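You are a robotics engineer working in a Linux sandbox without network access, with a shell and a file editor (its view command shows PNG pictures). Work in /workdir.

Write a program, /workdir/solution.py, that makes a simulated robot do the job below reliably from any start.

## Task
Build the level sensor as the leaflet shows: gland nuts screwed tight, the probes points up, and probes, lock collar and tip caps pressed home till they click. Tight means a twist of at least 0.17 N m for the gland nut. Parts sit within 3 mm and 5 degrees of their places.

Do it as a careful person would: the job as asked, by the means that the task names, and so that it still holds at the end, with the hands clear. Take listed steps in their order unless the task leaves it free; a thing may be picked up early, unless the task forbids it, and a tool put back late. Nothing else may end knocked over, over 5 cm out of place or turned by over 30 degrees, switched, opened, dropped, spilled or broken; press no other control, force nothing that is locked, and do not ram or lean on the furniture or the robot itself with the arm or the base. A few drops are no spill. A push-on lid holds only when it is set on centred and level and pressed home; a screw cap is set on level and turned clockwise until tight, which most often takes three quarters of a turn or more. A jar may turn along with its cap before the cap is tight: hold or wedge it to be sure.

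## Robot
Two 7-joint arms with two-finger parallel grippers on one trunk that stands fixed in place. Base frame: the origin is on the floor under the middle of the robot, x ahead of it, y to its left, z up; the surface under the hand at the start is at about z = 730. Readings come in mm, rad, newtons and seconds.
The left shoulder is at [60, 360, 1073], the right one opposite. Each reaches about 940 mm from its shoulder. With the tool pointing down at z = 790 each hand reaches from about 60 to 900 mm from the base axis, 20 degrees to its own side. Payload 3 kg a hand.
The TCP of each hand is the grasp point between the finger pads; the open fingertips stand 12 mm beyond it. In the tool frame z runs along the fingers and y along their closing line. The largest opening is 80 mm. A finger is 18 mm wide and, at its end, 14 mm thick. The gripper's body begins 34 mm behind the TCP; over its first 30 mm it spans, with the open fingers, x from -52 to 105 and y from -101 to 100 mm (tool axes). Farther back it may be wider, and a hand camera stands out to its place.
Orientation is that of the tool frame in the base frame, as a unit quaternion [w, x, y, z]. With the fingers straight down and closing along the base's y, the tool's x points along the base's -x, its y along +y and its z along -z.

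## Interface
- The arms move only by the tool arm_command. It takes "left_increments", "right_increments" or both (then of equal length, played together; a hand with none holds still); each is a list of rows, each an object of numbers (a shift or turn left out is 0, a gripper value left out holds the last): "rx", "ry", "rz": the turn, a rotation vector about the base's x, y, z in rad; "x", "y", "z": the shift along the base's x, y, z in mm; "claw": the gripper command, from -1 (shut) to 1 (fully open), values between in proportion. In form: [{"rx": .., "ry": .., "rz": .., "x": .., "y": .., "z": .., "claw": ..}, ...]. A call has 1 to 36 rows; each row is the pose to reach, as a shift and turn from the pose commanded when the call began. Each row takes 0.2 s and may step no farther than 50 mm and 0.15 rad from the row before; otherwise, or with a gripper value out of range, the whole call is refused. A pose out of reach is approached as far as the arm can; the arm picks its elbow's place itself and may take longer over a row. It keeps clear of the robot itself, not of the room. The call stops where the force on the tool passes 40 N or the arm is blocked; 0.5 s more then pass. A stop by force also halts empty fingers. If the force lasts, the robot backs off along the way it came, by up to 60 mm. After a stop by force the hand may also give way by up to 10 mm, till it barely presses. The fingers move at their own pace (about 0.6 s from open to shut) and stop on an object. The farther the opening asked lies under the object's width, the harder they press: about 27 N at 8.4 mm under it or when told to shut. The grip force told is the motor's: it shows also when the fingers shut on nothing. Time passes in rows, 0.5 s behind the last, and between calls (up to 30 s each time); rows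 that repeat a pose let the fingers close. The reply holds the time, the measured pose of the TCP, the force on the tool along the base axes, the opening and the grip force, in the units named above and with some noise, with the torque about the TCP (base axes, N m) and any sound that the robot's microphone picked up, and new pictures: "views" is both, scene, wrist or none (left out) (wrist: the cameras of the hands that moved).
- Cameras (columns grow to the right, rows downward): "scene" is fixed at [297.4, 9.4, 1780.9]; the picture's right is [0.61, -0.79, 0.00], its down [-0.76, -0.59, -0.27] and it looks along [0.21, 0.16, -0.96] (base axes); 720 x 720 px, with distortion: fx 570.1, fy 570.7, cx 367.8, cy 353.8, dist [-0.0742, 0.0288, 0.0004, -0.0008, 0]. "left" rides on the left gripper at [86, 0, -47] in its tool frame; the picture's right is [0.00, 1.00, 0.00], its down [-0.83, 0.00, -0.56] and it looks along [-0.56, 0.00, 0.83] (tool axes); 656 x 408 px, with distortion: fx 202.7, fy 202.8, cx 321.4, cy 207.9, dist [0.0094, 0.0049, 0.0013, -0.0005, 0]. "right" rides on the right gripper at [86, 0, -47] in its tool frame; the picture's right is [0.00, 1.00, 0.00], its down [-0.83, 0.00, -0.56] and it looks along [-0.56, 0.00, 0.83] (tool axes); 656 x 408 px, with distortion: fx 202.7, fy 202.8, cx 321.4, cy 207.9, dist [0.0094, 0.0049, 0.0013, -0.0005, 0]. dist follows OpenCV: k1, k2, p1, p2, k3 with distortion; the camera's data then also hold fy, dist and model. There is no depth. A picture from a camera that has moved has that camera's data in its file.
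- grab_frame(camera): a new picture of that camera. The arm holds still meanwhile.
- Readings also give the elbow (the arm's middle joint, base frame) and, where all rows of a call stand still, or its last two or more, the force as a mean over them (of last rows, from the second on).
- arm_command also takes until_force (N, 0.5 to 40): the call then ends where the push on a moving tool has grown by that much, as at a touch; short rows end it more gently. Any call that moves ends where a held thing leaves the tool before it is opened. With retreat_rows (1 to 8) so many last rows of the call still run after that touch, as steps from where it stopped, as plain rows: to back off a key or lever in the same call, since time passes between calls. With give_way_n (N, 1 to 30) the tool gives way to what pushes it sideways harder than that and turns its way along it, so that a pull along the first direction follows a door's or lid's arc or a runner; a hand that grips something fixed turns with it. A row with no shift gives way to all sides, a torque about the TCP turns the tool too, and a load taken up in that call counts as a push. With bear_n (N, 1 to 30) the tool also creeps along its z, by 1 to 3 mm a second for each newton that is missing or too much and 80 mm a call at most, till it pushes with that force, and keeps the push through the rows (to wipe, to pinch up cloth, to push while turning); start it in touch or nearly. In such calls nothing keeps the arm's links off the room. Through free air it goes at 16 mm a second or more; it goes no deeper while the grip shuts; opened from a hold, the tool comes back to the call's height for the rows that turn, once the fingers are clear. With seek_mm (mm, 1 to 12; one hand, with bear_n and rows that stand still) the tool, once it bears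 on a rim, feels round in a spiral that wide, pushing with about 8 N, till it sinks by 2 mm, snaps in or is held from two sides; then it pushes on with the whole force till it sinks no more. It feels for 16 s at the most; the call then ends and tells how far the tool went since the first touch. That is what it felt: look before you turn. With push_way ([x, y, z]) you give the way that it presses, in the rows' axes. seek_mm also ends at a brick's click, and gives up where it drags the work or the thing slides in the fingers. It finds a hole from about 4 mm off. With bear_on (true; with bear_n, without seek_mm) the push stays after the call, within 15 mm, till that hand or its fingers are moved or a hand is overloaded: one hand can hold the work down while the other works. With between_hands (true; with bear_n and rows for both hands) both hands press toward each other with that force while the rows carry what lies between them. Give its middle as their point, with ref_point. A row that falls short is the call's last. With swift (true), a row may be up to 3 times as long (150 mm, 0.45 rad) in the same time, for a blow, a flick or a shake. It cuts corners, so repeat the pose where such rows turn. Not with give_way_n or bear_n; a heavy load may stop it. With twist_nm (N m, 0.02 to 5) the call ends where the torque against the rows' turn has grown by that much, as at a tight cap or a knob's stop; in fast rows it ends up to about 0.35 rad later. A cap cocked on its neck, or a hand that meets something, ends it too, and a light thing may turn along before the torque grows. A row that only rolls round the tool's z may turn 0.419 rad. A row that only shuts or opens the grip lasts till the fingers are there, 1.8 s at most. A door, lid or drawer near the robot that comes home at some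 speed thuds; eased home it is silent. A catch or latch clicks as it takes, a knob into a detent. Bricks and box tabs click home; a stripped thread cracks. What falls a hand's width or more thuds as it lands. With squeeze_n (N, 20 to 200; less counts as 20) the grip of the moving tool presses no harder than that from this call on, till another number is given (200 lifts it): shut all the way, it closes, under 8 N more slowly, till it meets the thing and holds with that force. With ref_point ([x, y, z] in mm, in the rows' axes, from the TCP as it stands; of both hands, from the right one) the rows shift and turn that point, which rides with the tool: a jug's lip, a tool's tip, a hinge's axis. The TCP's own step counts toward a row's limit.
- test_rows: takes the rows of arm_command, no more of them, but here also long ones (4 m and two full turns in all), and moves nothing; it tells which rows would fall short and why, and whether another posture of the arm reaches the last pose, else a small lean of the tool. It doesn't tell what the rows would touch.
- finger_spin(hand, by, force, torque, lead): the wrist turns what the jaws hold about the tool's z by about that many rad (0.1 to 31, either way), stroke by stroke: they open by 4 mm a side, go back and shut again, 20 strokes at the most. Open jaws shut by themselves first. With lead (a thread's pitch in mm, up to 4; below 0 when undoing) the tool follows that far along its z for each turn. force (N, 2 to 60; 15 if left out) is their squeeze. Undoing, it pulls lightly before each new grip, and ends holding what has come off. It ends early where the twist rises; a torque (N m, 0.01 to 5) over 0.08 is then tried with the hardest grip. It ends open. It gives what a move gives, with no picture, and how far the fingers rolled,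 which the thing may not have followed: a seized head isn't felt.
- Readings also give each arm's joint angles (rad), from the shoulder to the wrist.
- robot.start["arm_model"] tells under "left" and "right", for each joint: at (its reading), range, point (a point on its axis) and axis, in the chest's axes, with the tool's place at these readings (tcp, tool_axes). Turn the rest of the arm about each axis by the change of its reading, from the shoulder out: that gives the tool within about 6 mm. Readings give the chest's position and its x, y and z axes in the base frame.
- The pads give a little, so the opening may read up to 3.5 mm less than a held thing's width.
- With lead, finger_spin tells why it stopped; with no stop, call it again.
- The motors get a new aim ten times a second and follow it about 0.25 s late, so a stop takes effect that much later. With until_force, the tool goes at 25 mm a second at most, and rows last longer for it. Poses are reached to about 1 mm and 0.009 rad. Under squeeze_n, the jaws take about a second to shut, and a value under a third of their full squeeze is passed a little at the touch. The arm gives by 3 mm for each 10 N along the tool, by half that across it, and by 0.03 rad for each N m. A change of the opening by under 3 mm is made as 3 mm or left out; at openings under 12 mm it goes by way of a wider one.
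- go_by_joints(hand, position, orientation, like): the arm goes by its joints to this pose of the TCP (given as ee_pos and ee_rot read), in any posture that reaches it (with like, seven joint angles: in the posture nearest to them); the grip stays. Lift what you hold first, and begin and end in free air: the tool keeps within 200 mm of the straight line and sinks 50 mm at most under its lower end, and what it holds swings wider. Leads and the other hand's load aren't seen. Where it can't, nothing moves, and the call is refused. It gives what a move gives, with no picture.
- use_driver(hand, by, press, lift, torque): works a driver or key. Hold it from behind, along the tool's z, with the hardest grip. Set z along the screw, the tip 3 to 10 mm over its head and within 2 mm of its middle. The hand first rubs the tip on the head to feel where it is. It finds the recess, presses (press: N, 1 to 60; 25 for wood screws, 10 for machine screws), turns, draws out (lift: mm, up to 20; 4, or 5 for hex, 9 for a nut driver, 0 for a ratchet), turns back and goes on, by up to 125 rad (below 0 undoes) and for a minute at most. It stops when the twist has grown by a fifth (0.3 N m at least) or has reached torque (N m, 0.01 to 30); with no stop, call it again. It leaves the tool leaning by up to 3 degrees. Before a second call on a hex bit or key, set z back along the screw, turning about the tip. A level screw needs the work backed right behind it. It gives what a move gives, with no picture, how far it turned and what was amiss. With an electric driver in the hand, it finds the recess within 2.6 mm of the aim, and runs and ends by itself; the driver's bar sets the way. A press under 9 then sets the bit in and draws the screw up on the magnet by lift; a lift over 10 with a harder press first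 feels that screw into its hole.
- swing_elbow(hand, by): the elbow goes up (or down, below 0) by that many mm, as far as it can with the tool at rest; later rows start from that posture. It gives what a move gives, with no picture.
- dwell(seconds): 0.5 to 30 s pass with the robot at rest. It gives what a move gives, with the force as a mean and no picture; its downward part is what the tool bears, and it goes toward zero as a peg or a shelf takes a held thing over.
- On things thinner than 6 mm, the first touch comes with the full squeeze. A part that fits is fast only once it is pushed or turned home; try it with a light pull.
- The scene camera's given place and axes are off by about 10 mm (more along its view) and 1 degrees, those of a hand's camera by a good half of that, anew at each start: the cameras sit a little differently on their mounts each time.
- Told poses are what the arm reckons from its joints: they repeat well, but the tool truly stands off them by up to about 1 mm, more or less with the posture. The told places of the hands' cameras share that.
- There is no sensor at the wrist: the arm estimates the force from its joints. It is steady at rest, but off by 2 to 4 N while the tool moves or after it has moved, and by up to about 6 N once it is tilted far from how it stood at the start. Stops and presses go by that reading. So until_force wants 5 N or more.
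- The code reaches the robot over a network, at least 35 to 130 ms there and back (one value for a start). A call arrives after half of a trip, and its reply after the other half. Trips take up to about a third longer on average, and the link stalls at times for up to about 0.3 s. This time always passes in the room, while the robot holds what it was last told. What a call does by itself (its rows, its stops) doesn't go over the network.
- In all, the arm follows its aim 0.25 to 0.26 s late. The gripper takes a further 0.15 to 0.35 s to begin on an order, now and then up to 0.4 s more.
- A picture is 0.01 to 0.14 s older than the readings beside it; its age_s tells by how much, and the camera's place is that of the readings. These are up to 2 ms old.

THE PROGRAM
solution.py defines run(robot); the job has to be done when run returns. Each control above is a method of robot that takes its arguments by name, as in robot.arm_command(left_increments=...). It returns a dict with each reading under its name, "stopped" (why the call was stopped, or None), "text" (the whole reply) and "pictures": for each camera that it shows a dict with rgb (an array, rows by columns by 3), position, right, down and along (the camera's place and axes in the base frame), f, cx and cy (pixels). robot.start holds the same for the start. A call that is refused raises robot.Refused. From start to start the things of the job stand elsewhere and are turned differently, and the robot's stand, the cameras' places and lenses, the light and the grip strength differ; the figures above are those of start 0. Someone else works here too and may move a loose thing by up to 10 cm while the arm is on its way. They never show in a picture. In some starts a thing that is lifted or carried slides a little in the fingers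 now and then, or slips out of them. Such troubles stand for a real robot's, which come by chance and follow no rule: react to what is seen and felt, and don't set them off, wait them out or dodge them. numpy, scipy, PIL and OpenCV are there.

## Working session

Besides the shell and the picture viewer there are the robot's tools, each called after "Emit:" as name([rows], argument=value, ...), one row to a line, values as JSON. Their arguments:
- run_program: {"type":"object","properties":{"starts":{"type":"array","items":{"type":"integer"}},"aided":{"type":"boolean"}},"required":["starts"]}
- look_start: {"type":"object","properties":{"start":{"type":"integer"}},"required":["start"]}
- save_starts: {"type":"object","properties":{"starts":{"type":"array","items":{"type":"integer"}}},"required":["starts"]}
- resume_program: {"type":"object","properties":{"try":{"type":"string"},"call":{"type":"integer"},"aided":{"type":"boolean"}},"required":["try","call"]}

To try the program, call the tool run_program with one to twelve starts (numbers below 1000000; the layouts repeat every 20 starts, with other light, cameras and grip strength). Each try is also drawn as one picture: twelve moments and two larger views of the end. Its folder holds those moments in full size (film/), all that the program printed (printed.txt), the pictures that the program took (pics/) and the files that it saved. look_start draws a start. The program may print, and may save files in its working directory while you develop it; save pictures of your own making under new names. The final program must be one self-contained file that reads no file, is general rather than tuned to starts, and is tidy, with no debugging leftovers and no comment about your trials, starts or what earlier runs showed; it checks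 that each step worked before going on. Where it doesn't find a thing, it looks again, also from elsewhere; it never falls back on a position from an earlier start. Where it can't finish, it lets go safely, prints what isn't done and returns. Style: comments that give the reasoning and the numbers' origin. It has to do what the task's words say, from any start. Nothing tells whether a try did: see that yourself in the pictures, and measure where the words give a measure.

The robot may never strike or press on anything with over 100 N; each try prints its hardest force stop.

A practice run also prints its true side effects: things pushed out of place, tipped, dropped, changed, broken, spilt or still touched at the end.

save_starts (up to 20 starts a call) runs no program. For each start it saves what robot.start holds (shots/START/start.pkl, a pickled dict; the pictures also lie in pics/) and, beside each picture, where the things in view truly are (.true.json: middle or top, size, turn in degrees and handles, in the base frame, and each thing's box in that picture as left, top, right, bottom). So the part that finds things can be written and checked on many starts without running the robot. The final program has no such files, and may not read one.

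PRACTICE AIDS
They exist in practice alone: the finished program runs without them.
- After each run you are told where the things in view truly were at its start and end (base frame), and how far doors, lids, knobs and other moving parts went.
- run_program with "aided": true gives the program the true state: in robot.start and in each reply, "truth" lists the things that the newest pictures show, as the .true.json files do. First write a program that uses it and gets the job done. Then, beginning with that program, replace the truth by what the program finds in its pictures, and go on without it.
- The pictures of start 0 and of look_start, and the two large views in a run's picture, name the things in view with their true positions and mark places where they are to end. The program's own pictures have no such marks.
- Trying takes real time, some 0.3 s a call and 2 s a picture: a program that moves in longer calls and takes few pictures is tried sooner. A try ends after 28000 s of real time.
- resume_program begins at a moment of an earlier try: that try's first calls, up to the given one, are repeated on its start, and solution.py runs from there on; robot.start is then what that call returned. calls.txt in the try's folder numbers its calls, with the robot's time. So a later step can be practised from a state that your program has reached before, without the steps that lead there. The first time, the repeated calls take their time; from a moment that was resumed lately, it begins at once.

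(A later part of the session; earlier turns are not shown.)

View /workdir/runs/015_start27/film.png

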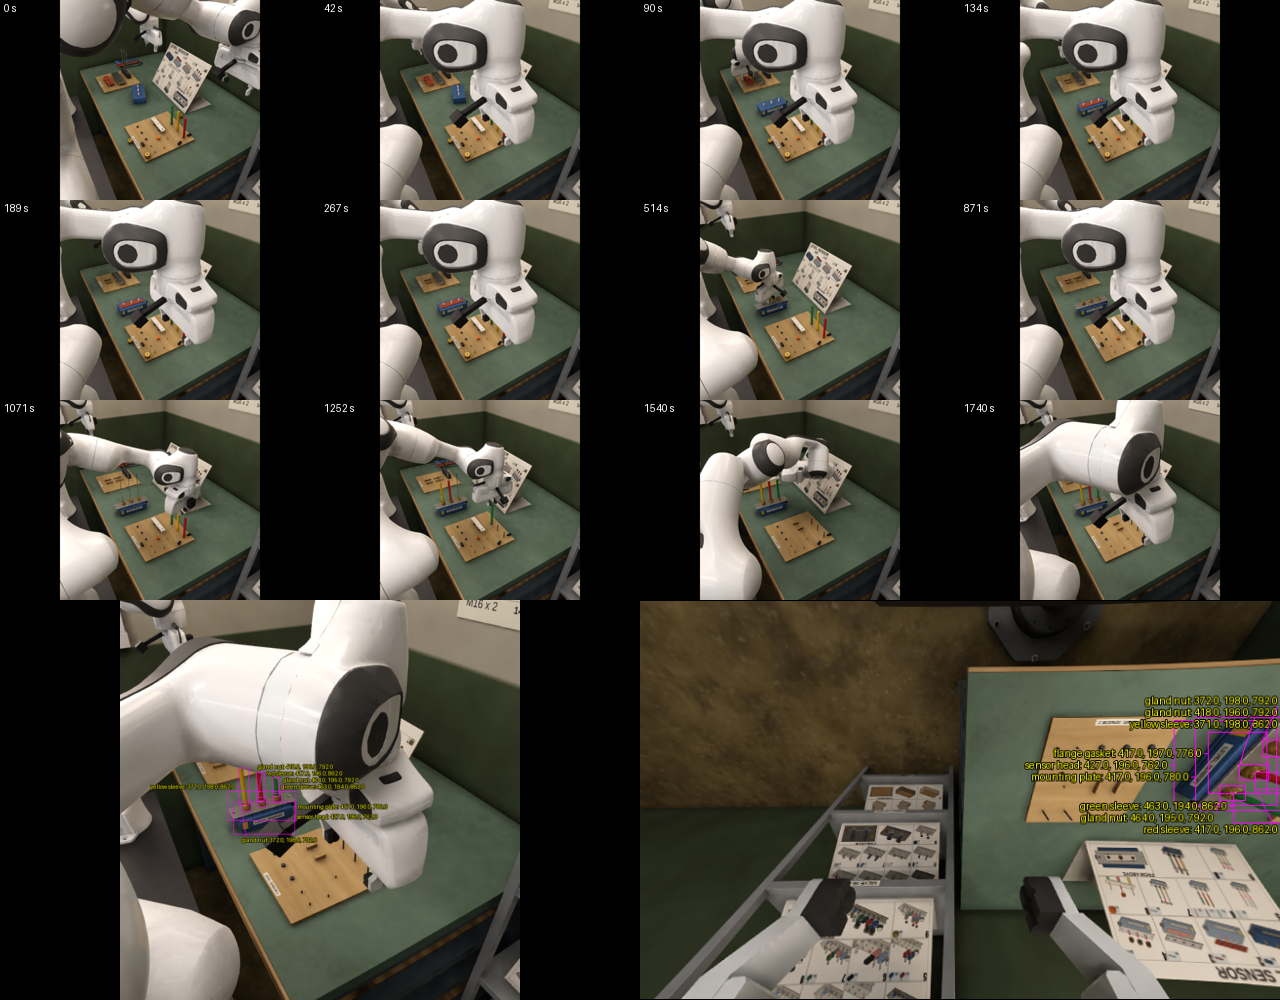

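```bash
cd /workdir; tail -12 runs/015_start25/log.txt | cut -c1-200; grep -A400 -m1 '== probe' runs/015_start27/log.txt | grep -v 'fit(track)\|  look' | cut -c1-200 | sed 's/stopped in row //; s/array//g' | head -190
```

```text
 265.8 #215   look v036 left [615.  494.7 838.5] -90 -0 q [-0.   0.4 -0.2  2.1  0.2  0.6 -1.9]
 273.1 #220   look v037 left [596.1 569.8 838.8] -15 0 q [ 0.   0.5 -0.4  2.1  0.3  0.6 -0.8]
 273.1 #220   best 0.76 mounting plate [615.1 564.3 752.9] t0 err [ 0.1 -0.7 -0.1] truetilt 0
 273.1 #220   pick
 279.8 #225     arm_command  [625.7, 557.9, 899.0] [0.0, 2.0, 6.2] 54.5 stopped in row 5 (left hand): the force on the tool passed its limit at 55 N (the readings are from after the stop); the command
 281.2 #225 MISHAP in pick the left arm was stopped: stopped in row 5 (left hand): the force on the tool passed its limit at 55 N (the readings are from after the stop); the commanded pose is now the 
 281.2 #225 == mounting plate round 8
 281.2 #225   found_in None clicks 0
 284.1 #229 MISHAP in build_in the robot refused a move: row 1 steps farther than a row can; nothing moved
 284.1 #229 == mounting plate round 9
 284.1 #229   found_in None clicks 0
 285.1 #232 MISHAP in build_in the robot refused a move: row 1 steps farther than a row can; nothing moved
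 833.5 #387 == probe at the cable gland round 0
 844.5 #395   track True [418.5 196.1 730. ] -1.9 []
 857.2 #407   best 0.48 probe [538.4 546.  846.6] t1 err [-0.6  2.   4.6] truetilt 1
 857.2 #407   pick
 864.8 #413     fit(pick) 0.29 probe d [0.7 0.5 0. ]
 870.9 #418   take probe [538.8 546.1 846.6] t1 gap 3.0 stance [537.9 546.3 932.6] -30 -0 grip [ -1.4   0.  185.5]
 870.9 #418   offer
 875.1 #422   regard steady 0.85 z 0.89 free 0.89 dfoot [-1.  -0.5 -0. ] dlean 0.3 err [0.2 0.6 3.5] truetilt 1
 875.1 #422   track True [418.6 196.7 730. ] -1.7 []
 882.5 #428   click
 883.9 #430     arm_command 15 [466.8, 196.4, 959.9] [0.4, 0.8, 3.4] 3.0 8 (left hand): TOUCH  
 886.1 #431     arm_command 6 [466.3, 196.5, 959.9] [0.3, -0.2, 0.5] 3.0 4 (left hand): TOUCH  
 887.5 #432     arm_command 6 [466.4, 196.4, 959.9] [0.4, 0.0, 0.2] 3.0 3 (left hand): TOUCH  
 889.9 #433   release [466.3 196.4 959.9] -92 1
 889.9 #433 == probe at the cable gland round 1
 897.2 #441   track True [417.8 196.6 730. ] -1.9 [([ 48.2,  -2.2, 243.2])]
 897.2 #441   found_in (([ 0.6, -0.2,  2.2]), 't0.7', 'err [ 0.2 -0.1 -2.8] truetilt 1') clicks 0
 897.2 #441   pick
 903.7 #446     fit(pick) 0.67 probe d [-0.3 -0.5  0. ]
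 909.5 #451   take probe [464.4 193.4 867.2] t1 gap 3.3 stance [464.6 192.3 952.5] -90 0 grip [  1.    0.  184.8]
 909.5 #451   click
 909.5 #452     arm_command 15 [465.9, 192.2, 952.0] [-0.3, 0.8, 2.3] 3.3 7 (left hand): TOUCH  
 911.4 #453     arm_command 6 [465.1, 192.3, 952.2] [-0.2, 1.0, 0.7] 3.3 4 (left hand): TOUCH  
 912.7 #454     arm_command 6 [465.2, 192.3, 952.3] [-0.6, 1.1, 0.0] 3.3 4 (left hand): TOUCH  
 915.3 #455   release [465.1 192.2 952.3] -90 0
 915.3 #455 == probe at the cable gland round 2
 922.3 #463   track True [418.  196.8 730. ] -1.9 [([ 46.5,  -1.1, 236.7])]
 922.3 #463   found_in (([ 0.5, -0.2,  2.8]), 't0.3', 'err [ 0.4  0.6 -2.2] truetilt 0') clicks 0
 922.3 #463   pick
 928.0 #468     fit(pick) 0.80 probe d [-0.  -0.7  0. ]
 933.8 #473   take probe [465.1 194.  867.8] t0 gap 3.0 stance [464.9 193.3 953.2] -80 -0 grip [  1.5   0.  184.9]
 933.8 #473   click
 933.8 #474     arm_command 15 [465.8, 192.6, 948.5] [-0.2, 0.7, 11.7] 3.0 None snap 
 938.2 #476   release [465.2 192.7 948.6] -80 -0
 938.2 #476 == probe at the cable gland round 3
 945.0 #484   track True [417.9 196.5 730. ] -2.0 [([ 46.9,  -1.1, 232.8])]
 945.0 #484   found_in (([0.8, 0. , 0. ]), 't0.4', 'err [-0.3  0.2  0. ] truetilt 0') clicks 1
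 945.0 #484 DONE probe at the cable gland
 945.0 #484 == probe in the middle round 0
 955.5 #494   best 0.69 probe [540.3 595.9 842.7] t0 err [-0.7 -0.1  0.7] truetilt 0
 955.5 #494   pick
 963.8 #500     fit(pick) 0.75 probe d [-0.3 -0.   0. ]
 969.8 #505   take probe [540.  596.1 842.7] t0 gap 3.0 stance [539.8 596.  927.9] -10 0 grip [ -0.6   0.  184.7]
 969.8 #505   offer
 974.5 #509   regard steady 0.90 z 0.93 free 0.93 dfoot [-0.7 -0.  -0. ] dlean 0.2 err [-0.3  0.4  0. ] truetilt 0
 974.5 #509   track True [418.3 197.1 730. ] -1.8 [([ 46.7,  -2.1, 234.5])]
 981.8 #515   click
 983.2 #517     arm_command 15 [417.4, 198.1, 951.8] [0.0, 2.1, -4.8] 3.3 10 (left hand): TOUCH snap 
 987.4 #518   release [417.1 198.2 951.9] -92 0
 987.4 #518 == probe in the middle round 1
 994.6 #526   track True [417.9 196.7 730. ] -1.9 [([ 46.8,  -1.4, 234.5]), ([ -1.3,   0.6, 236.1])]
 994.6 #526   found_in (([ 0.3, -0.5,  0.5]), 't0.5', 'err [-0.6 -0.3 -0.5] truetilt 1') clicks 2
 994.6 #526 DONE probe in the middle
 994.6 #526 == probe on the outer stud round 0
1005.8 #536   best 0.61 probe [541.1 645.5 841.8] t0 err [ 0.1 -0.5 -0.2] truetilt 0
1005.8 #536   pick
1014.7 #542     fit(pick) 0.74 probe d [-0.   0.1  0. ]
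1020.8 #547   take probe [541.3 646.2 841.8] t0 gap 3.3 stance [541.1 646.2 927.4] -20 -0 grip [  0.5   0.  185.1]
1020.8 #547   offer
1025.6 #551   regard steady 0.86 z 0.91 free 0.90 dfoot [ 0.9 -0.4 -0. ] dlean -0.3 err [-0.7  0.9 -0.6] truetilt 0
1025.6 #551   track True [417.7 197.4 730. ] -2.0 [([ 47. ,  -2. , 234.5]), ([ -1. ,  -0.1, 235. ])]
1033.0 #557   click
1034.4 #559     arm_command 15 [373.0, 199.2, 951.4] [-1.3, 0.6, -4.8] 3.3 10 (left hand): TOUCH snap 
1038.3 #560   release [373.7 198.6 951.4] -92 -0
1038.3 #560 == probe on the outer stud round 1
1045.4 #568   track True [417.9 196.5 730. ] -1.9 [([ 47.5,  -1.5, 234.4]), ([ -0.8,   0.3, 234.9]), ([-44.6,  -0.1, 235.4])]
1045.4 #568   found_in (([-0.2, -0.5,  0.9]), 't0.5', 'err [-0.5 -0.2 -0.1] truetilt 0') clicks 3
1045.4 #568 DONE probe on the outer stud
1045.4 #568 == yellow sleeve on the outer stud round 0
1055.4 #576   track True [418.3 196.9 730. ] -2.1 [([ 46.5,  -1.3, 234.6]), ([ -1.2,   0.7, 234.8]), ([-44.2,   0.1, 235.6])]
1068.6 #588   best 0.81 yellow sleeve [545.3 -89.8 800.3] t0 err [0.3 0.2 0.3] truetilt 0
1068.6 #588   pick
1077.4 #594     fit(pick) 0.79 yellow sleeve d [0.1 0.2 0. ]
1083.4 #599   take yellow sleeve [545.6 -89.6 800.3] t0 gap 11.1 stance [545.8 -89.3 857. ] 80 0 grip [ -0.4   0.  117.7]
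1083.4 #599   offer
1089.9 #603   regard steady 0.86 z 0.92 free 0.92 dfoot [-0.2 -0.1 -0. ] dlean 0.1 err [0.  0.7 0.4] truetilt 0
1089.9 #603   track True [418.5 197.9 730. ] -1.8 [([ 46.3,  -2.6, 234.6]), ([ -1.4,  -0.3, 234.8]), ([-44.4,  -0.7, 235.6])]
1097.3 #609   lay
1103.7 #611   release [373.7 199.  978.3] 57 0
1103.7 #611 == yellow sleeve on the outer stud round 1
1110.3 #619   track True [418.3 197.1 730. ] -2.3 [([ 46.5,  -1.3, 234.8]), ([ -0.9,   0.4, 234.9]), ([-44.7,  -0.6, 235.7])]
1110.3 #619   found_in (([ 1. , -0.5,  0.1]), 't0.2', 'err [0.1 0.3 0.1] truetilt 0') clicks 3
1110.3 #619 DONE yellow sleeve on the outer stud
1110.3 #619 == red sleeve in the middle round 0
1122.0 #629   best 0.79 red sleeve [ 545.2 -144.8  800.3] t0 err [0.2 0.2 0.3] truetilt 0
1122.0 #629   pick
1128.8 #635     fit(pick) 0.79 red sleeve d [0.2 0.4 0. ]
1134.8 #640   take red sleeve [ 545.3 -144.4  800.3] t0 gap 10.7 stance [ 545.  -144.4  856.7] 70 -0 grip [ -0.    0.  117.4]
1134.8 #640   offer
1138.7 #643     arm_command  [486.4, 13.4, 1091.7] [-0.6, -0.6, 0.7] 0.0 5 (right hand): the held thing left the tool; the commanded pose is now the measured one thud 
1142.3 #644 MISHAP in offer the red sleeve slipped out of the fingers
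1142.3 #644 == red sleeve in the middle round 1
1152.4 #653   track True [418.4 196.9 730. ] -2.3 [([ 46.3,  -0.8, 234.9]), ([ -1.4,   0.7, 235. ]), ([-44.8,  -0.5, 235.8])]
1152.4 #653   found_in None clicks 3
1152.4 #653   search
1174.1 #675   best 0.70 red sleeve [502.9 -32.3 799.8] t0 err [-0.1  0.7 -0.2] truetilt 0
1174.1 #675   best 0.17 red sleeve [528.4 -40.3 744.8] t90 err [-16.6  -5.3 -55.2] truetilt 0
1174.1 #675   best 0.17 red sleeve [528.4 -40.3 744.8] t90 err [-16.6  -5.3 -55.2] truetilt 0
1174.1 #675   best 0.01 red sleeve [ 482.7   19.3 1031.3] t3 err [-20.3  52.3 231.3] truetilt 0
1192.7 #687   best 0.75 red sleeve [502.7 -32.1 800.8] t0 err [-0.3  0.9  0.8] truetilt 0
1192.7 #687   pick
1199.3 #693     fit(pick) 0.70 red sleeve d [ 0.1 -0.4  0. ]
1205.3 #698   take red sleeve [502.2 -32.5 800.8] t0 gap 10.7 stance [502.2 -32.8 857.4] 80 0 grip [ -1.6   0.  117.6]
1205.3 #698   offer
1211.4 #702   regard steady 0.75 z 0.79 free 0.79 dfoot [ 0.5 -0.2  0. ] dlean -0.5 err [0.1 0.1 1.2] truetilt 0
1211.4 #702   track True [418.1 197.2 730. ] -2.0 [([ 46.7,  -1.3, 234.9]), ([ -1. ,   0.4, 235. ]), ([-44.4,  -0.6, 235.8])]
1218.8 #708   lay
1227.4 #710   release [417.3 197.5 935. ] 117 0
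1227.4 #710 == red sleeve in the middle round 2
1235.0 #718   track True [418.2 196.9 730. ] -2.1 [([ 46.6,  -1. , 235.1]), ([ -1. ,   1.4, 235.1]), ([-44.9,   0.2, 235.8])]
1235.0 #718   found_in (([-0.2,  0.5,  0.3]), 't0.3', 'err [-0.2  0.6  0.3] truetilt 0') clicks 3
1235.0 #718 DONE red sleeve in the middle
1235.0 #718 == green sleeve at the cable gland round 0
1245.9 #728   best 0.76 green sleeve [545.4 -34.8 800.4] t0 err [0.4 0.2 0.4] truetilt 0
1245.9 #728   pick
1253.4 #734     fit(pick) 0.84 green sleeve d [-0.   0.2  0. ]
1259.4 #739   take green sleeve [545.3 -34.5 800.4] t0 gap 11.1 stance [545.2 -34.4 857.6] 90 0 grip [ -0.3   0.  118.2]
1259.4 #739   offer
1265.5 #743   regard steady 0.79 z 0.89 free 0.89 dfoot [-0.1 -0.2  1.1] dlean -0.0 err [ 0.5  0.  -1. ] truetilt 0
1265.5 #743   track True [418.7 197.2 730. ] -2.5 [([ 46.2,  -1. , 235.1]), ([ -1.5,   1.1, 235.1]), ([-45.4,  -0.4, 235.8])]
1272.9 #749   lay
1281.6 #751   release [464.8 193.8 933.4] 117 0
1281.6 #751 == green sleeve at the cable gland round 1
1288.7 #759   track True [418.4 196.7 730. ] -2.1 [([ 47. ,  -2.1, 235.2]), ([ -1.1,   1.4, 235.2]), ([-45. ,   0.2, 235.9])]
1288.7 #759   found_in (([ 0.6, -0.7,  0. ]), 't0.2', 'err [-0.1  0.2  0. ] truetilt 0') clicks 3
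1288.7 #759 DONE green sleeve at the cable gland
1288.7 #759 == spacer bar round 0
1297.4 #766   best 0.67 spacer bar [475.2 -14.6 755.5] t0 err [0.2 0.4 0.5] truetilt 0
1297.4 #766   pick
1301.1 #770     fit(pick) 0.78 spacer bar d [-0.2  0.5  0. ]
1307.2 #775   take spacer bar [474.9 -14.1 755.5] t0 gap 21.5 stance [474.9 -14.5 762.3] 90 -0 grip [-0.4  0.  11.3]
1307.2 #775   offer
1314.0 #779   regard steady 0.68 z 0.68 free 0.69 dfoot [-0.7  0.1 -0. ] dlean 0.4 err [-1.3 -0.  -0.2] truetilt 1
1314.0 #779   track True [418.4 197.1 730. ] -2.1 [([ 47. ,  -2.5, 235.2]), ([ -1.1,   1. , 235.2]), ([-45. ,  -0.1, 235.9])]
1321.3 #784   lay
1324.7 #786   release [419.4 197.1 934.7] 177 0
1324.7 #786 == spacer bar round 1
1331.6 #794   track True [418.3 197.1 730. ] -2.2 [([ 47.2,  -1.2, 235.3]), ([  1. ,   0. , 235.3]), ([-44.7,   0.9, 235.9])]
1331.6 #794   found_in (([ 0.9,  0.7, -0.5]), 't1.6', 'err [-0.8  0.7 -0. ] truetilt 0') clicks 3
1331.6 #794 DONE spacer bar
1331.6 #794 == lock collar in the middle round 0
1344.5 #804   best 0.68 lock collar [435.1 -90.7 744. ] t0 
1344.5 #804   pick
1350.1 #808     fit(pick) 0.69 lock collar d [0.2 0.3 0. ]
1356.1 #813   take lock collar [435.1 -90.4 744. ] t0 gap 14.4 stance [434.9 -90.8 753.1] 60 0 grip [-0.6  0.  14.1]
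1356.1 #813   offer
1362.4 #817   regard steady 0.48 z 0.54 free 0.66 dfoot [-0.  -0.  -1.6] dlean -0.0 
1362.4 #817   track True [418.2 196.2 730. ] -1.8 [([ 47.3,  -0.6, 235.3]), ([  1.2,   0.9, 235.3]), ([-44.5,   2.1, 235.9])]
1369.7 #823   click
1371.1 #825     arm_command 15 [419.1, 196.7, 947.0] [-0.2, -1.2, 1.7] 14.4 11 (right hand): TOUCH  
1373.9 #826     arm_command 6 [419.1, 196.7, 947.0] [0.3, -1.3, 1.4] 14.4 3 (right hand): TOUCH  
1375.1 #827     arm_command 6 [419.0, 196.6, 947.0] [1.4, -0.8, 1.2] 14.4 4 (right hand): TOUCH  
1377.6 #828   release [419.1 196.7 947. ] 116 0
1377.6 #828 == lock collar in the middle round 1
1384.6 #836   track True [418.5 197.  730. ] -2.2 [([ 47. ,  -1.3, 235.3]), ([  0.4,  -0. , 235.4]), ([-44.7,   0.8, 235.9])]
1384.6 #836   found_in (([ 0.6, -0.2,  2.7]), 't0.1', '') clicks 3
1384.6 #836   pick
1390.5 #841     fit(pick) 0.54 lock collar d [-0.2  0.3  0. ]
1396.5 #846   take lock collar [418.4 196.8 939.7] t0 gap 14.1 stance [418.9 196.2 949.4] 130 -0 grip [-0.7  0.  14.7]
1396.5 #846   click
1396.5 #847     arm_command 15 [419.2, 196.6, 949.3] [1.1, 0.8, 1.1] 14.1 7 (right hand): TOUCH  
1398.5 #848     arm_command 6 [419.2, 196.6, 949.3] [1.3, 0.9, 1.1] 14.1 4 (right hand): TOUCH  
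1399.8 #849     arm_command 6 [419.1, 196.7, 949.3] [1.1, 1.4, 1.1] 14.1 4 (right hand): TOUCH  
1402.1 #850   release [419.1 196.7 949.3] 130 -0
1402.1 #850 == lock collar in the middle round 2
1409.3 #858   track True [418.5 197.8 730. ] -2.5 [([ 46.5,  -1.9, 235.5]), ([  0.6,  -1.6, 235.4]), ([-45. ,  -0.5, 236.1])]
1409.3 #858   found_in (([ 0.5, -1. ,  3.3]), 't0.1', '') clicks 3
1409.3 #858   pick
1414.6 #863     fit(pick) 0.62 lock collar d [-0.9 -0.   0. ]
1420.7 #868   take lock collar [418.1 196.9 940.3] t0 gap 14.4 stance [418.  197.  951.1] 10 0 grip [-0.2  0.  15.8]
1420.7 #868   click
1420.7 #869     arm_command 15 [418.2, 197.0, 951.0] [-0.1, -1.0, 2.5] 14.4 7 (right hand): TOUCH  
1422.6 #870     arm_command 6 [418.2, 196.9, 951.0] [0.5, 0.0, 2.7] 14.4 4 (right hand): TOUCH  
1423.9 #871     arm_command 6 [418.2, 196.9, 951.1] [0.9, -0.4, 2.5] 14.4 4 (right hand): TOUCH  
1426.4 #872   release [418.2 196.9 951. ] 10 0
1426.4 #872 == lock collar in the middle round 3
1433.7 #880   track True [418.2 197.  730. ] -2.0 [([ 46.7,  -1.4, 235.5]), ([  0.7,  -0.2, 235.5]), ([-44.9,   0.5, 236.2])]
1433.7 #880   found_in (([0.6, 0.1, 2.5]), 't0.2', '') clicks 3
1433.7 #880   pick
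1438.4 #885     fit(pick) 0.53 lock collar d [-0.1 -0.1  0. ]
1442.4 #888   take lock collar [418.2 196.7 939.5] t0 gap 14.4 stance [418.5 196.2 949.2] 120 0 grip [-0.6  0.  14.7]
1442.4 #888   click
1442.4 #889     arm_command 15 [418.9, 196.6, 949.1] [1.8, -1.2, 1.7] 14.4 7 (right hand): TOUCH  
1444.4 #890     arm_command 6 [418.9, 196.6, 949.1] [0.8, -0.4, 0.9] 14.4 4 (right hand): TOUCH  
1445.7 #891     arm_command 6 [418.9, 196.6, 949.1] [1.1, -0.8, 0.3] 14.4 4 (right hand): TOUCH  
1448.2 #892   release [418.9 196.6 949.1] 120 -0
1448.2 #892 == lock collar in the middle round 4
1455.4 #900   track True [418.7 197.1 730. ] -2.2 [([ 46.2,  -1.5, 235.6]), ([  0.1,  -0.9, 235.4]), ([-45.3,   0. , 236.1])]
1455.4 #900   found_in (([-0.1, -0.2,  3.3]), 't0.1', '') clicks 3
1455.4 #900   pick
```

```bash
cd /workdir; f(){ grep -v 'fit(track)\|  look\|track True' | cut -c1-170 | sed 's/stopped in row //; s/array//g'; }; grep -A400 -m1 '== lock collar in the middle round 4' runs/015_start27/log.txt | f | head -110; echo; grep -A700 -m1 '== probe' runs/015_start26/log.txt | f | grep -v 'fit(pick\|  pick$\|  offer$\|  click$\|release\|  lay$\|DONE' | head -130
```

```text
1448.2 #892 == lock collar in the middle round 4
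1455.4 #900   found_in (([-0.1, -0.2,  3.3]), 't0.1', '') clicks 3
1455.4 #900   pick
1460.2 #905     fit(pick) 0.67 lock collar d [-0.5 -0.1  0. ]
1466.4 #910   take lock collar [418.3 196.2 940.3] t0 gap 14.8 stance [418.4 196.3 949.8] 20 -0 grip [ 0.2  0.  14.5]
1466.4 #910   click
1466.4 #911     arm_command 15 [418.6, 196.6, 949.7] [0.3, -0.7, 1.4] 14.8 7 (right hand): TOUCH  
1468.4 #912     arm_command 6 [418.5, 196.3, 949.7] [1.2, -0.1, 1.1] 14.8 4 (right hand): TOUCH  
1469.7 #913     arm_command 6 [418.5, 196.4, 949.7] [1.3, -0.1, 0.6] 14.8 3 (right hand): TOUCH  
1472.2 #914   release [418.5 196.4 949.7] 20 -0
1472.2 #914 == lock collar in the middle round 5
1479.4 #922   found_in (([ 0.4, -0.2,  3.3]), 't0.2', '') clicks 3
1479.4 #922   pick
1485.0 #927     fit(pick) 0.66 lock collar d [-0.5 -0.3  0. ]
1491.0 #932   take lock collar [418.3 196.2 940.3] t0 gap 14.4 stance [418.8 196.5 949.8] 30 -0 grip [ 0.6  0.  14.5]
1491.0 #932   click
1491.0 #933     arm_command 15 [418.6, 196.4, 948.7] [0.8, 0.1, 0.2] 14.4 7 (right hand): TOUCH snap 
1494.2 #934   release [418.6 196.4 949.9] 30 -1
1494.2 #934 == lock collar in the middle round 6
1501.3 #942   found_in (([ 0.4, -0.2,  1.5]), 't0.1', '') clicks 4
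1501.3 #942 DONE lock collar in the middle
1501.3 #942 == tip cap at the cable gland round 0
1514.2 #952   best 0.65 tip cap [350.7 -89.6 744.8] t90 err [-0.3  0.4 -0.2] truetilt 90
1514.2 #952   pick
1520.7 #956     fit(pick) 0.51 tip cap d [0.  1.2 0. ]
1526.8 #961   take tip cap [351.1 -88.5 744.8] t90 gap 10.7 stance [351.1 -88.7 752.1] 88 0 grip [-11.3   0.    7.2]
1526.8 #961   offer
1538.2 #967   regard steady 0.81 z 0.86 free 0.86 dfoot [ 0.  -0.4  0.4] dlean 0.0 err [-0.1  0.1  0.2] truetilt 2
1544.9 #973   click
1544.9 #974     arm_command 15 [471.1, 190.6, 960.3] [1.0, -0.5, 3.7] 10.7 11 (right hand): TOUCH snap 
1549.0 #975   release [471.1 189.7 960.3] -33 90
1549.0 #975 == tip cap at the cable gland round 1
1558.3 #983   found_in (([ 0. , -0.9,  0.6]), 't0.3', 'err [-0.6 -0.4  1.1] truetilt 0') clicks 5
1558.3 #983 DONE tip cap at the cable gland
1558.3 #983 == tip cap in the middle round 0
1574.7 #996   best 0.68 tip cap [ 505.7 -165.2  744.8] t90 err [-0.3 -0.2 -0.2] truetilt 88
1574.7 #996   pick
1584.2 #1002     fit(pick) 0.70 tip cap d [1.1 0.1 0. ]
1590.1 #1007   take tip cap [ 506.9 -165.5  744.8] t90 gap 10.7 stance [ 506.7 -165.6  752.2] 26 -0 grip [10.8  0.   7.4]
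1590.1 #1007   offer
1600.5 #1013   regard steady 0.28 z 0.43 free 0.61 dfoot [-2.4 -0.1 -0.4] dlean -1.4 err [0.2 2.  4.4] truetilt 1
1600.5 #1013   track False [418.5 197.2 730. ] -2.1 [([ 46. ,  -1.1, 236. ]), ([  0.9,  -0.4, 235.6]), ([-44.9,  -0.4, 236.4])]
1607.2 #1019   click
1607.2 #1020     arm_command 15 [420.4, 190.3, 961.3] [1.0, -0.8, 0.8] 10.7 8 (right hand): TOUCH snap 
1610.5 #1021   release [420.3 190.1 961.2] 102 -92
1610.5 #1021 == tip cap in the middle round 1
1619.9 #1029   found_in (([ 0.3, -0.3,  0.9]), 't0.1', 'err [-0.2  0.4  1.4] truetilt 0') clicks 6
1619.9 #1029 DONE tip cap in the middle
1619.9 #1029 == tip cap on the outer stud round 0
1639.5 #1042   best 0.69 tip cap [ 574.6 -145.5  744.8] t90 err [ 0.6 -0.5 -0.2] truetilt 88
1639.5 #1042   pick
1648.2 #1048     fit(pick) 0.53 tip cap d [ 0.6 -0.2  0. ]
1654.3 #1053   take tip cap [ 575.1 -146.2  744.8] t90 gap 11.1 stance [ 576.2 -146.3  753.3] -4 12 grip [-11.5   0.    6.3]
1654.3 #1053   offer
1654.3 #1055     arm_command  [576.4, -146.1, 929.5] [0.6, 0.0, 0.7] 0.0 12 (right hand): the held thing left the tool; the commanded pose is now the measu
1659.4 #1056 MISHAP in offer the tip cap slipped out of the fingers
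1659.4 #1056 == tip cap on the outer stud round 1
1668.5 #1064   found_in None clicks 6
1668.5 #1064   search
1683.8 #1081   best 0.80 tip cap [ 666.2 -157.6  735.8] t90 err [ 0.2  0.4 -0.2] truetilt 88
1683.8 #1081   best 0.28 tip cap [680.7  20.9 735.8] t90 err [ 14.7 178.9  -0.2] truetilt 88
1683.8 #1081   best 0.24 tip cap [691.8  22.1 738.2] t70 err [ 25.8 180.1   2.2] truetilt 88
1692.5 #1090   best 0.78 tip cap [ 666.1 -157.8  735.8] t90 err [ 0.1  0.2 -0.2] truetilt 88
1692.5 #1090   pick
1696.7 #1095     fit(pick) 0.66 tip cap d [ 0.9 -0.3  0. ]
1703.0 #1100   take tip cap [ 667.  -158.3  735.8] t90 gap 10.7 stance [ 667.4 -158.3  742.9] -10 0 grip [-10.6   0.    7.1]
1703.0 #1100   offer
1717.4 #1106   regard steady 0.58 z 0.64 free 0.66 dfoot [ 0.   0.1 -0.6] dlean -0.0 err [ 0.9 -0.4 -0.4] truetilt 2
1717.4 #1106   track False [418.4 197.  730. ] -2.1 [([ 46.5,  -0.6, 236.2]), ([  2.1,  -0.2, 235.5]), ([-44.9,   0.1, 236.5])]
1723.3 #1111   click
1723.3 #1112     arm_command 15 [367.3, 197.1, 959.4] [1.2, -1.8, 0.0] 10.7 11 (right hand): TOUCH snap 
1727.1 #1113   release [366.5 197.6 959.4] 192 90
1727.1 #1113 == tip cap on the outer stud round 2
1736.2 #1121   found_in (([ 0.1, -0.8,  0.1]), 't0.5', 'err [-0.3  0.2  0.6] truetilt 0') clicks 7
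1736.2 #1121 DONE tip cap on the outer stud

 807.7 #368 == probe at the cable gland round 0
 831.9 #388   best 0.36 probe [536.7 448.  848.2] t1 err [-3.3  5.   6.2] truetilt 1
 831.9 #388   search
 849.1 #406   best 0.24 probe [752.9 486.8 757.7] t98 err [211.9  -8.2 -84.3] truetilt 0
 849.1 #406   best 0.24 probe [773.1 477.4 732. ] t90 err [ 232.1  -17.6 -110. ] truetilt 0
 849.1 #406   best 0.19 probe [698.1 504.4 753. ] t76 err [157.1   9.4 -89. ] truetilt 0
 849.1 #406   best 0.68 probe [538.1 443.4 841.8] t2 err [-1.9  0.4 -0.2] truetilt 1
 859.2 #416   best 0.72 probe [538.6 443.1 841.5] t1 err [-1.4  0.1 -0.5] truetilt 1
 871.0 #427   take probe [538.3 441.7 841.5] t0 gap 3.5 stance [539.6 440.9 926.8] -20 0 grip [  1.1   0.  184.8]
 875.7 #431   regard steady 0.79 z 0.83 free 0.82 dfoot [-1.2 -0.5  0. ] dlean 0.3 err [-1.7  0.4 -1.2] truetilt 0
 881.0 #437     arm_command 6 [467.6, 113.5, 984.8] [-1.6, -1.8, 1.4] 3.4 4 (left hand): TOUCH  
 889.8 #444     arm_command 15 [466.6, 111.0, 950.8] [-0.8, -2.4, -5.7] 3.4 11 (left hand): TOUCH snap 
 894.1 #445 == probe at the cable gland round 1
 901.5 #453   found_in (([0.7, 0. , 0.5]), 't0.6', 'err [-0.8  0.4 -0.6] truetilt 0') clicks 1
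 901.5 #453 == probe in the middle round 0
 912.2 #463   best 0.71 probe [540.  495.  841.9] t0 err [-1.  -0.  -0.1] truetilt 0
 923.4 #471   take probe [540.  494.9 841.9] t0 gap 3.4 stance [540.1 494.8 927.4] -30 0 grip [ -0.1   0.  185. ]
 928.2 #475   regard steady 0.86 z 0.92 free 0.92 dfoot [-0.  -0.2 -0. ] dlean -0.1 err [-1.7  0.4 -1.2] truetilt 0
 935.1 #481     arm_command 15 [420.0, 114.7, 950.2] [0.7, -3.1, 0.6] 3.4 12 (left hand): TOUCH snap 
 939.6 #482 == probe in the middle round 1
 947.0 #490   found_in (([ 0.1, -0.2, -0.9]), 't0.4', 'err [-1.9  0.8 -0.9] truetilt 1') clicks 2
 947.0 #490 == probe on the outer stud round 0
 958.4 #500   best 0.68 probe [540.5 544.9 842.3] t0 err [-1.5 -0.1  0.3] truetilt 0
 972.6 #511   take probe [540.4 545.3 842.3] t0 gap 3.4 stance [540.3 545.1 927.2] -40 0 grip [  0.1   0.  184.4]
 977.5 #515   regard steady 0.82 z 0.85 free 0.86 dfoot [-0.8 -0.5 -0. ] dlean 0.3 err [-0.8  0.7 -0.3] truetilt 0
 986.4 #523     arm_command 15 [373.9, 114.1, 951.4] [-0.7, -2.4, -2.3] 3.4 10 (left hand): TOUCH snap 
 990.7 #524 == probe on the outer stud round 1
 998.0 #532   found_in (([ 0.5, -0.3,  0. ]), 't0.1', 'err [-1.3  0.1 -1.9] truetilt 0') clicks 3
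 998.0 #532 == yellow sleeve on the outer stud round 0
1021.4 #552   best 0.74 yellow sleeve [ 544.9 -190.3  800.5] t0 err [-0.1 -0.3  0.5] truetilt 0
1035.9 #563   take yellow sleeve [ 545.  -190.1  800.5] t0 gap 11.1 stance [ 545.  -189.9  858.1] 60 0 grip [  0.2   0.  118.6]
1042.6 #567   regard steady 0.75 z 0.82 free 0.82 dfoot [-2.1  0.3  0.2] dlean 1.2 err [-0.7  0.7 -0.1] truetilt 0
1059.2 #575 == yellow sleeve on the outer stud round 1
1066.8 #583   found_in (([-0.2,  0.2, -0.4]), 't0.1', 'err [ 0.1 -0.1 -0.3] truetilt 0') clicks 3
1066.8 #583 == red sleeve in the middle round 0
1078.7 #593   best 0.65 red sleeve [ 545.4 -244.6  800.9] t0 err [0.4 0.4 0.9] truetilt 0
1093.3 #604   take red sleeve [ 545.5 -245.1  800.9] t0 gap 11.1 stance [ 544.9 -245.2  857.8] 60 -0 grip [ -0.2   0.  117.9]
1100.1 #608   regard steady 0.84 z 0.88 free 0.88 dfoot [-0.9  0.3 -0. ] dlean 0.4 err [-0.2  0.5  0.6] truetilt 1
1115.2 #615 == red sleeve in the middle round 1
1122.6 #623   found_in (([-0.5,  0.6,  0.5]), 't0.3', 'err [-0.2  0.4  0.5] truetilt 0') clicks 3
1122.6 #623 == green sleeve at the cable gland round 0
1134.1 #633   best 0.66 green sleeve [ 545.4 -134.4  800.7] t0 err [0.4 0.6 0.7] truetilt 0
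1148.5 #644   take green sleeve [ 545.3 -135.2  800.7] t0 gap 10.6 stance [ 545.2 -135.3  857.9] 70 -0 grip [  0.1   0.  118.2]
1154.7 #648   regard steady 0.78 z 0.85 free 0.79 dfoot [-1.5  0.5  0.8] dlean 0.9 err [ 0.3 -0.   0. ] truetilt 0
1170.8 #656 == green sleeve at the cable gland round 1
1178.3 #664   found_in (([-0.6, -0.6,  1.1]), 't0.4', 'err [-0.8  0.4  1. ] truetilt 0') clicks 3
1178.3 #664 == spacer bar round 0
1187.0 #671   best 0.72 spacer bar [ 475.3 -114.6  755.4] t1 err [0.3 0.4 0.4] truetilt 0
1196.7 #680   take spacer bar [ 476.2 -113.8  755.4] t0 gap 21.7 stance [ 476.2 -113.5  762.2] 90 -0 grip [ 0.3  0.  11.3]
1203.7 #684   regard steady 0.63 z 0.62 free 0.63 dfoot [-0.8 -0.2  0. ] dlean 0.3 err [-1.   0.9 -0.2] truetilt 0
1215.5 #692 == spacer bar round 1
1222.6 #700   found_in (([-0.2,  0.2, -0.6]), 't0.5', 'err [-0.8  1.2 -0.1] truetilt 0') clicks 3
1222.6 #700 == lock collar in the middle round 0
1239.2 #713   best 0.72 lock collar [ 503.3 -214.8  744. ] t0 
1250.1 #723   take lock collar [ 503.9 -214.8  744. ] t0 gap 14.3 stance [ 503.6 -214.7  757.9] -0 -0 grip [-0.3  0.  18.9]
1258.1 #727   regard steady 0.55 z 0.56 free 0.62 dfoot [ 0.   0.2 -1.8] dlean 0.0 
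1266.8 #735     arm_command 15 [421.1, 113.8, 952.3] [0.4, -1.5, 1.1] 14.0 9 (right hand): TOUCH  
1269.3 #736     arm_command 6 [421.1, 113.8, 952.3] [0.0, -0.7, 0.9] 14.0 3 (right hand): TOUCH  
1270.6 #737     arm_command 6 [421.1, 113.8, 952.3] [-0.6, -0.7, 0.2] 14.0 3 (right hand): TOUCH  
1273.1 #738 == lock collar in the middle round 1
1280.5 #746   found_in (([-0.1, -0.2,  2.6]), 't0.2', '') clicks 3
1293.1 #756   take lock collar [420.9 113.3 939.6] t0 gap 14.8 stance [420.9 113.2 950.1] 130 0 grip [-0.2  0.  15.5]
1293.1 #757     arm_command 15 [421.3, 113.5, 949.8] [-0.2, 0.0, 0.7] 14.8 6 (right hand): TOUCH  
1295.0 #758     arm_command 6 [421.3, 113.5, 949.9] [-1.2, 0.0, 0.1] 14.8 3 (right hand): TOUCH  
1296.3 #759     arm_command 6 [421.3, 113.5, 949.9] [0.5, -1.2, -0.3] 14.8 3 (right hand): TOUCH  
1298.8 #760 == lock collar in the middle round 2
1306.0 #768   found_in (([0.2, 0.1, 2.8]), 't0.3', '') clicks 3
1316.7 #778   take lock collar [421.8 112.8 939.8] t0 gap 15.3 stance [421.7 112.6 949.4] 50 -0 grip [-0.2  0.  14.6]
1316.7 #779     arm_command 15 [421.7, 112.7, 949.3] [-0.9, -0.9, 0.7] 15.3 6 (right hand): TOUCH  
1318.6 #780     arm_command 6 [421.7, 112.7, 949.3] [0.1, -0.2, 0.3] 15.1 3 (right hand): TOUCH  
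1319.9 #781     arm_command 6 [421.7, 112.7, 949.3] [0.2, 0.0, 0.3] 15.1 3 (right hand): TOUCH  
1322.2 #782 == lock collar in the middle round 3
1329.2 #790   found_in (([ 0.2, -0.3,  2.6]), 't0.3', '') clicks 3
1340.0 #800   take lock collar [421.6 113.3 939.6] t0 gap 14.3 stance [421.4 113.7 949.7] 120 0 grip [ 0.4  0.  15.1]
1340.0 #801     arm_command 15 [421.4, 113.8, 949.6] [-0.4, -0.9, 2.4] 14.3 6 (right hand): TOUCH  
1341.9 #802     arm_command 6 [421.4, 113.8, 949.7] [0.4, -0.8, 1.2] 14.3 3 (right hand): TOUCH  
1343.2 #803     arm_command 6 [421.4, 113.8, 949.7] [-0.1, 0.5, 0.4] 14.3 3 (right hand): TOUCH  
1345.5 #804 == lock collar in the middle round 4
1352.6 #812   found_in (([ 0.2, -0.3,  2.4]), 't0.2', '') clicks 3
1365.8 #822   take lock collar [421.1 113.6 939.4] t0 gap 15.0 stance [421.4 113.4 949.1] 150 0 grip [-0.3  0.  14.7]
1365.8 #823     arm_command 15 [421.3, 113.3, 949.0] [-1.0, -1.4, 1.0] 15.0 6 (right hand): TOUCH  
1367.6 #824     arm_command 6 [421.3, 113.3, 949.0] [0.0, -0.1, 0.4] 14.8 3 (right hand): TOUCH  
1368.9 #825     arm_command 6 [421.3, 113.2, 949.0] [0.5, -1.2, 0.5] 14.8 3 (right hand): TOUCH  
1371.4 #826 == lock collar in the middle round 5
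1378.6 #834   found_in (([0.3, 1. , 2.6]), 't0.3', '') clicks 3
1392.4 #844   take lock collar [420.8 112.9 939.6] t0 gap 14.3 stance [421.1 113.  949.4] 210 0 grip [-0.4  0.  14.8]
1392.4 #845     arm_command 15 [421.3, 112.4, 948.2] [-0.9, -3.5, -1.1] 14.3 7 (right hand): TOUCH snap 
1395.5 #846 == lock collar in the middle round 6
1402.9 #854   found_in (([0.1, 0.2, 2.6]), 't0.4', '') clicks 4
1415.1 #864   take lock collar [421.1 112.  939.6] t0 gap 14.8 stance [421.7 113.1 949.5] 60 0 grip [ 1.2  0.  15. ]
1415.1 #865     arm_command 15 [421.7, 113.1, 949.5] [0.5, -0.7, -0.8] 14.7 6 (right hand): TOUCH  
1418.0 #866 == lock collar in the middle round 7
1425.6 #874   found_in (([ 0. , -0.4,  1.6]), 't0.2', '') clicks 4
1425.6 #874 == tip cap at the cable gland round 0
1442.3 #887   best 0.63 tip cap [ 510.8 -157.   744.8] t90 err [-0.2  0.  -0.2] truetilt 90
1453.2 #897   take tip cap [ 511.3 -157.   744.8] t90 gap 21.6 stance [ 504.7 -157.3  751.8] 3 0 grip [ -6.5 -11.1   7. ]
1453.2 #897   set_down
1458.2 #902     arm_command 6 [695.5, -160.4, 742.5] [-0.6, -1.5, 0.4] 21.6 7 (right hand): TOUCH  
1461.7 #903 == tip cap at the cable gland round 1
1461.7 #903   found_in None clicks 4
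1474.8 #915   best 0.54 tip cap [ 365.6 -223.5  744.8] t90 err [ 0.6  0.5 -0.2] truetilt 90
1485.3 #921   take tip cap [ 366.2 -223.7  744.8] t90 gap 11.1 stance [ 367.3 -223.1  753.4] 29 12 grip [-11.3   0.    6.4]
1495.5 #927   regard steady 0.18 z 0.24 free 0.40 dfoot [-0.  -0.2  0.5] dlean -0.0 err [-1.5  0.3 -0.8] truetilt 0
1495.5 #927   track False [421.1 113.7 730. ] -0.0 [([ 45.6,  -0.4, 236.2]), ([  0.1,  -0.2, 234.5]), ([-46.5,   0.5, 235.8])]
1502.5 #934     arm_command 15 [474.5, 108.2, 958.4] [-0.5, 1.3, 1.7] 11.1 11 (right hand): TOUCH snap 
1506.8 #935 == tip cap at the cable gland round 2
1516.4 #943   found_in (([-0.1, -0.1,  0.3]), 't0.4', 'err [-0.9  0.5  0.7] truetilt 0') clicks 5
1516.4 #943 == tip cap in the middle round 0
1532.7 #955   best 0.55 tip cap [ 482.3 -270.5  744.8] t90 err [ 0.3  0.5 -0.2] truetilt 88
1545.5 #964   take tip cap [ 482.2 -270.1  744.8] t90 gap 11.3 stance [ 482.9 -268.9  753.1] 60 12 grip [10.5  0.  10.7]
1555.5 #970   regard steady 0.53 z 0.72 free 0.84 dfoot [ 0.  -0.  -1.3] dlean 0.0 err [0.  0.5 1.3] truetilt 1
1555.5 #970   track False [420.9 112.8 730. ] 0.3 [([ 45.3,  -0.3, 236.2]), ([ -0.1,   0.2, 234.6]), ([-46.5,   0.9, 235.8])]
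1560.5 #975     arm_command 15 [423.6, 106.0, 962.0] [3.4, 0.6, 2.0] 11.3 11 (right hand): TOUCH snap 
1564.2 #976 == tip cap in the middle round 1
1573.3 #984   found_in (([-0.2,  1. ,  0.2]), 't0.3', 'err [-0.5  0.8  0.7] truetilt 0') clicks 6
1573.3 #984 == tip cap on the outer stud round 0
1587.0 #994   best 0.65 tip cap [ 700.8 -157.4  735.8] t90 err [-0.2  0.6 -0.2] truetilt 90
1602.9 #1003   take tip cap [ 700.7 -158.1  735.8] t90 gap 11.2 stance [ 701.  -158.7  743.2] -61 -0 grip [-10.3   0.    7.4]
1615.9 #1009   regard steady 0.39 z 0.65 free 0.75 dfoot [-0.   0.2 -1.7] dlean 0.0 err [-0.1  0.4  0.2] truetilt 1
1622.9 #1016     arm_command 15 [373.9, 118.2, 959.1] [-5.8, -2.6, -0.7] 11.1 11 (right hand): TOUCH snap 
1627.0 #1017 == tip cap on the outer stud round 1
1636.4 #1025   found_in (([-0.3,  1.4, -0.3]), 't0.3', 'err [-0.5 -0.4  0.3] truetilt 0') clicks 7
```

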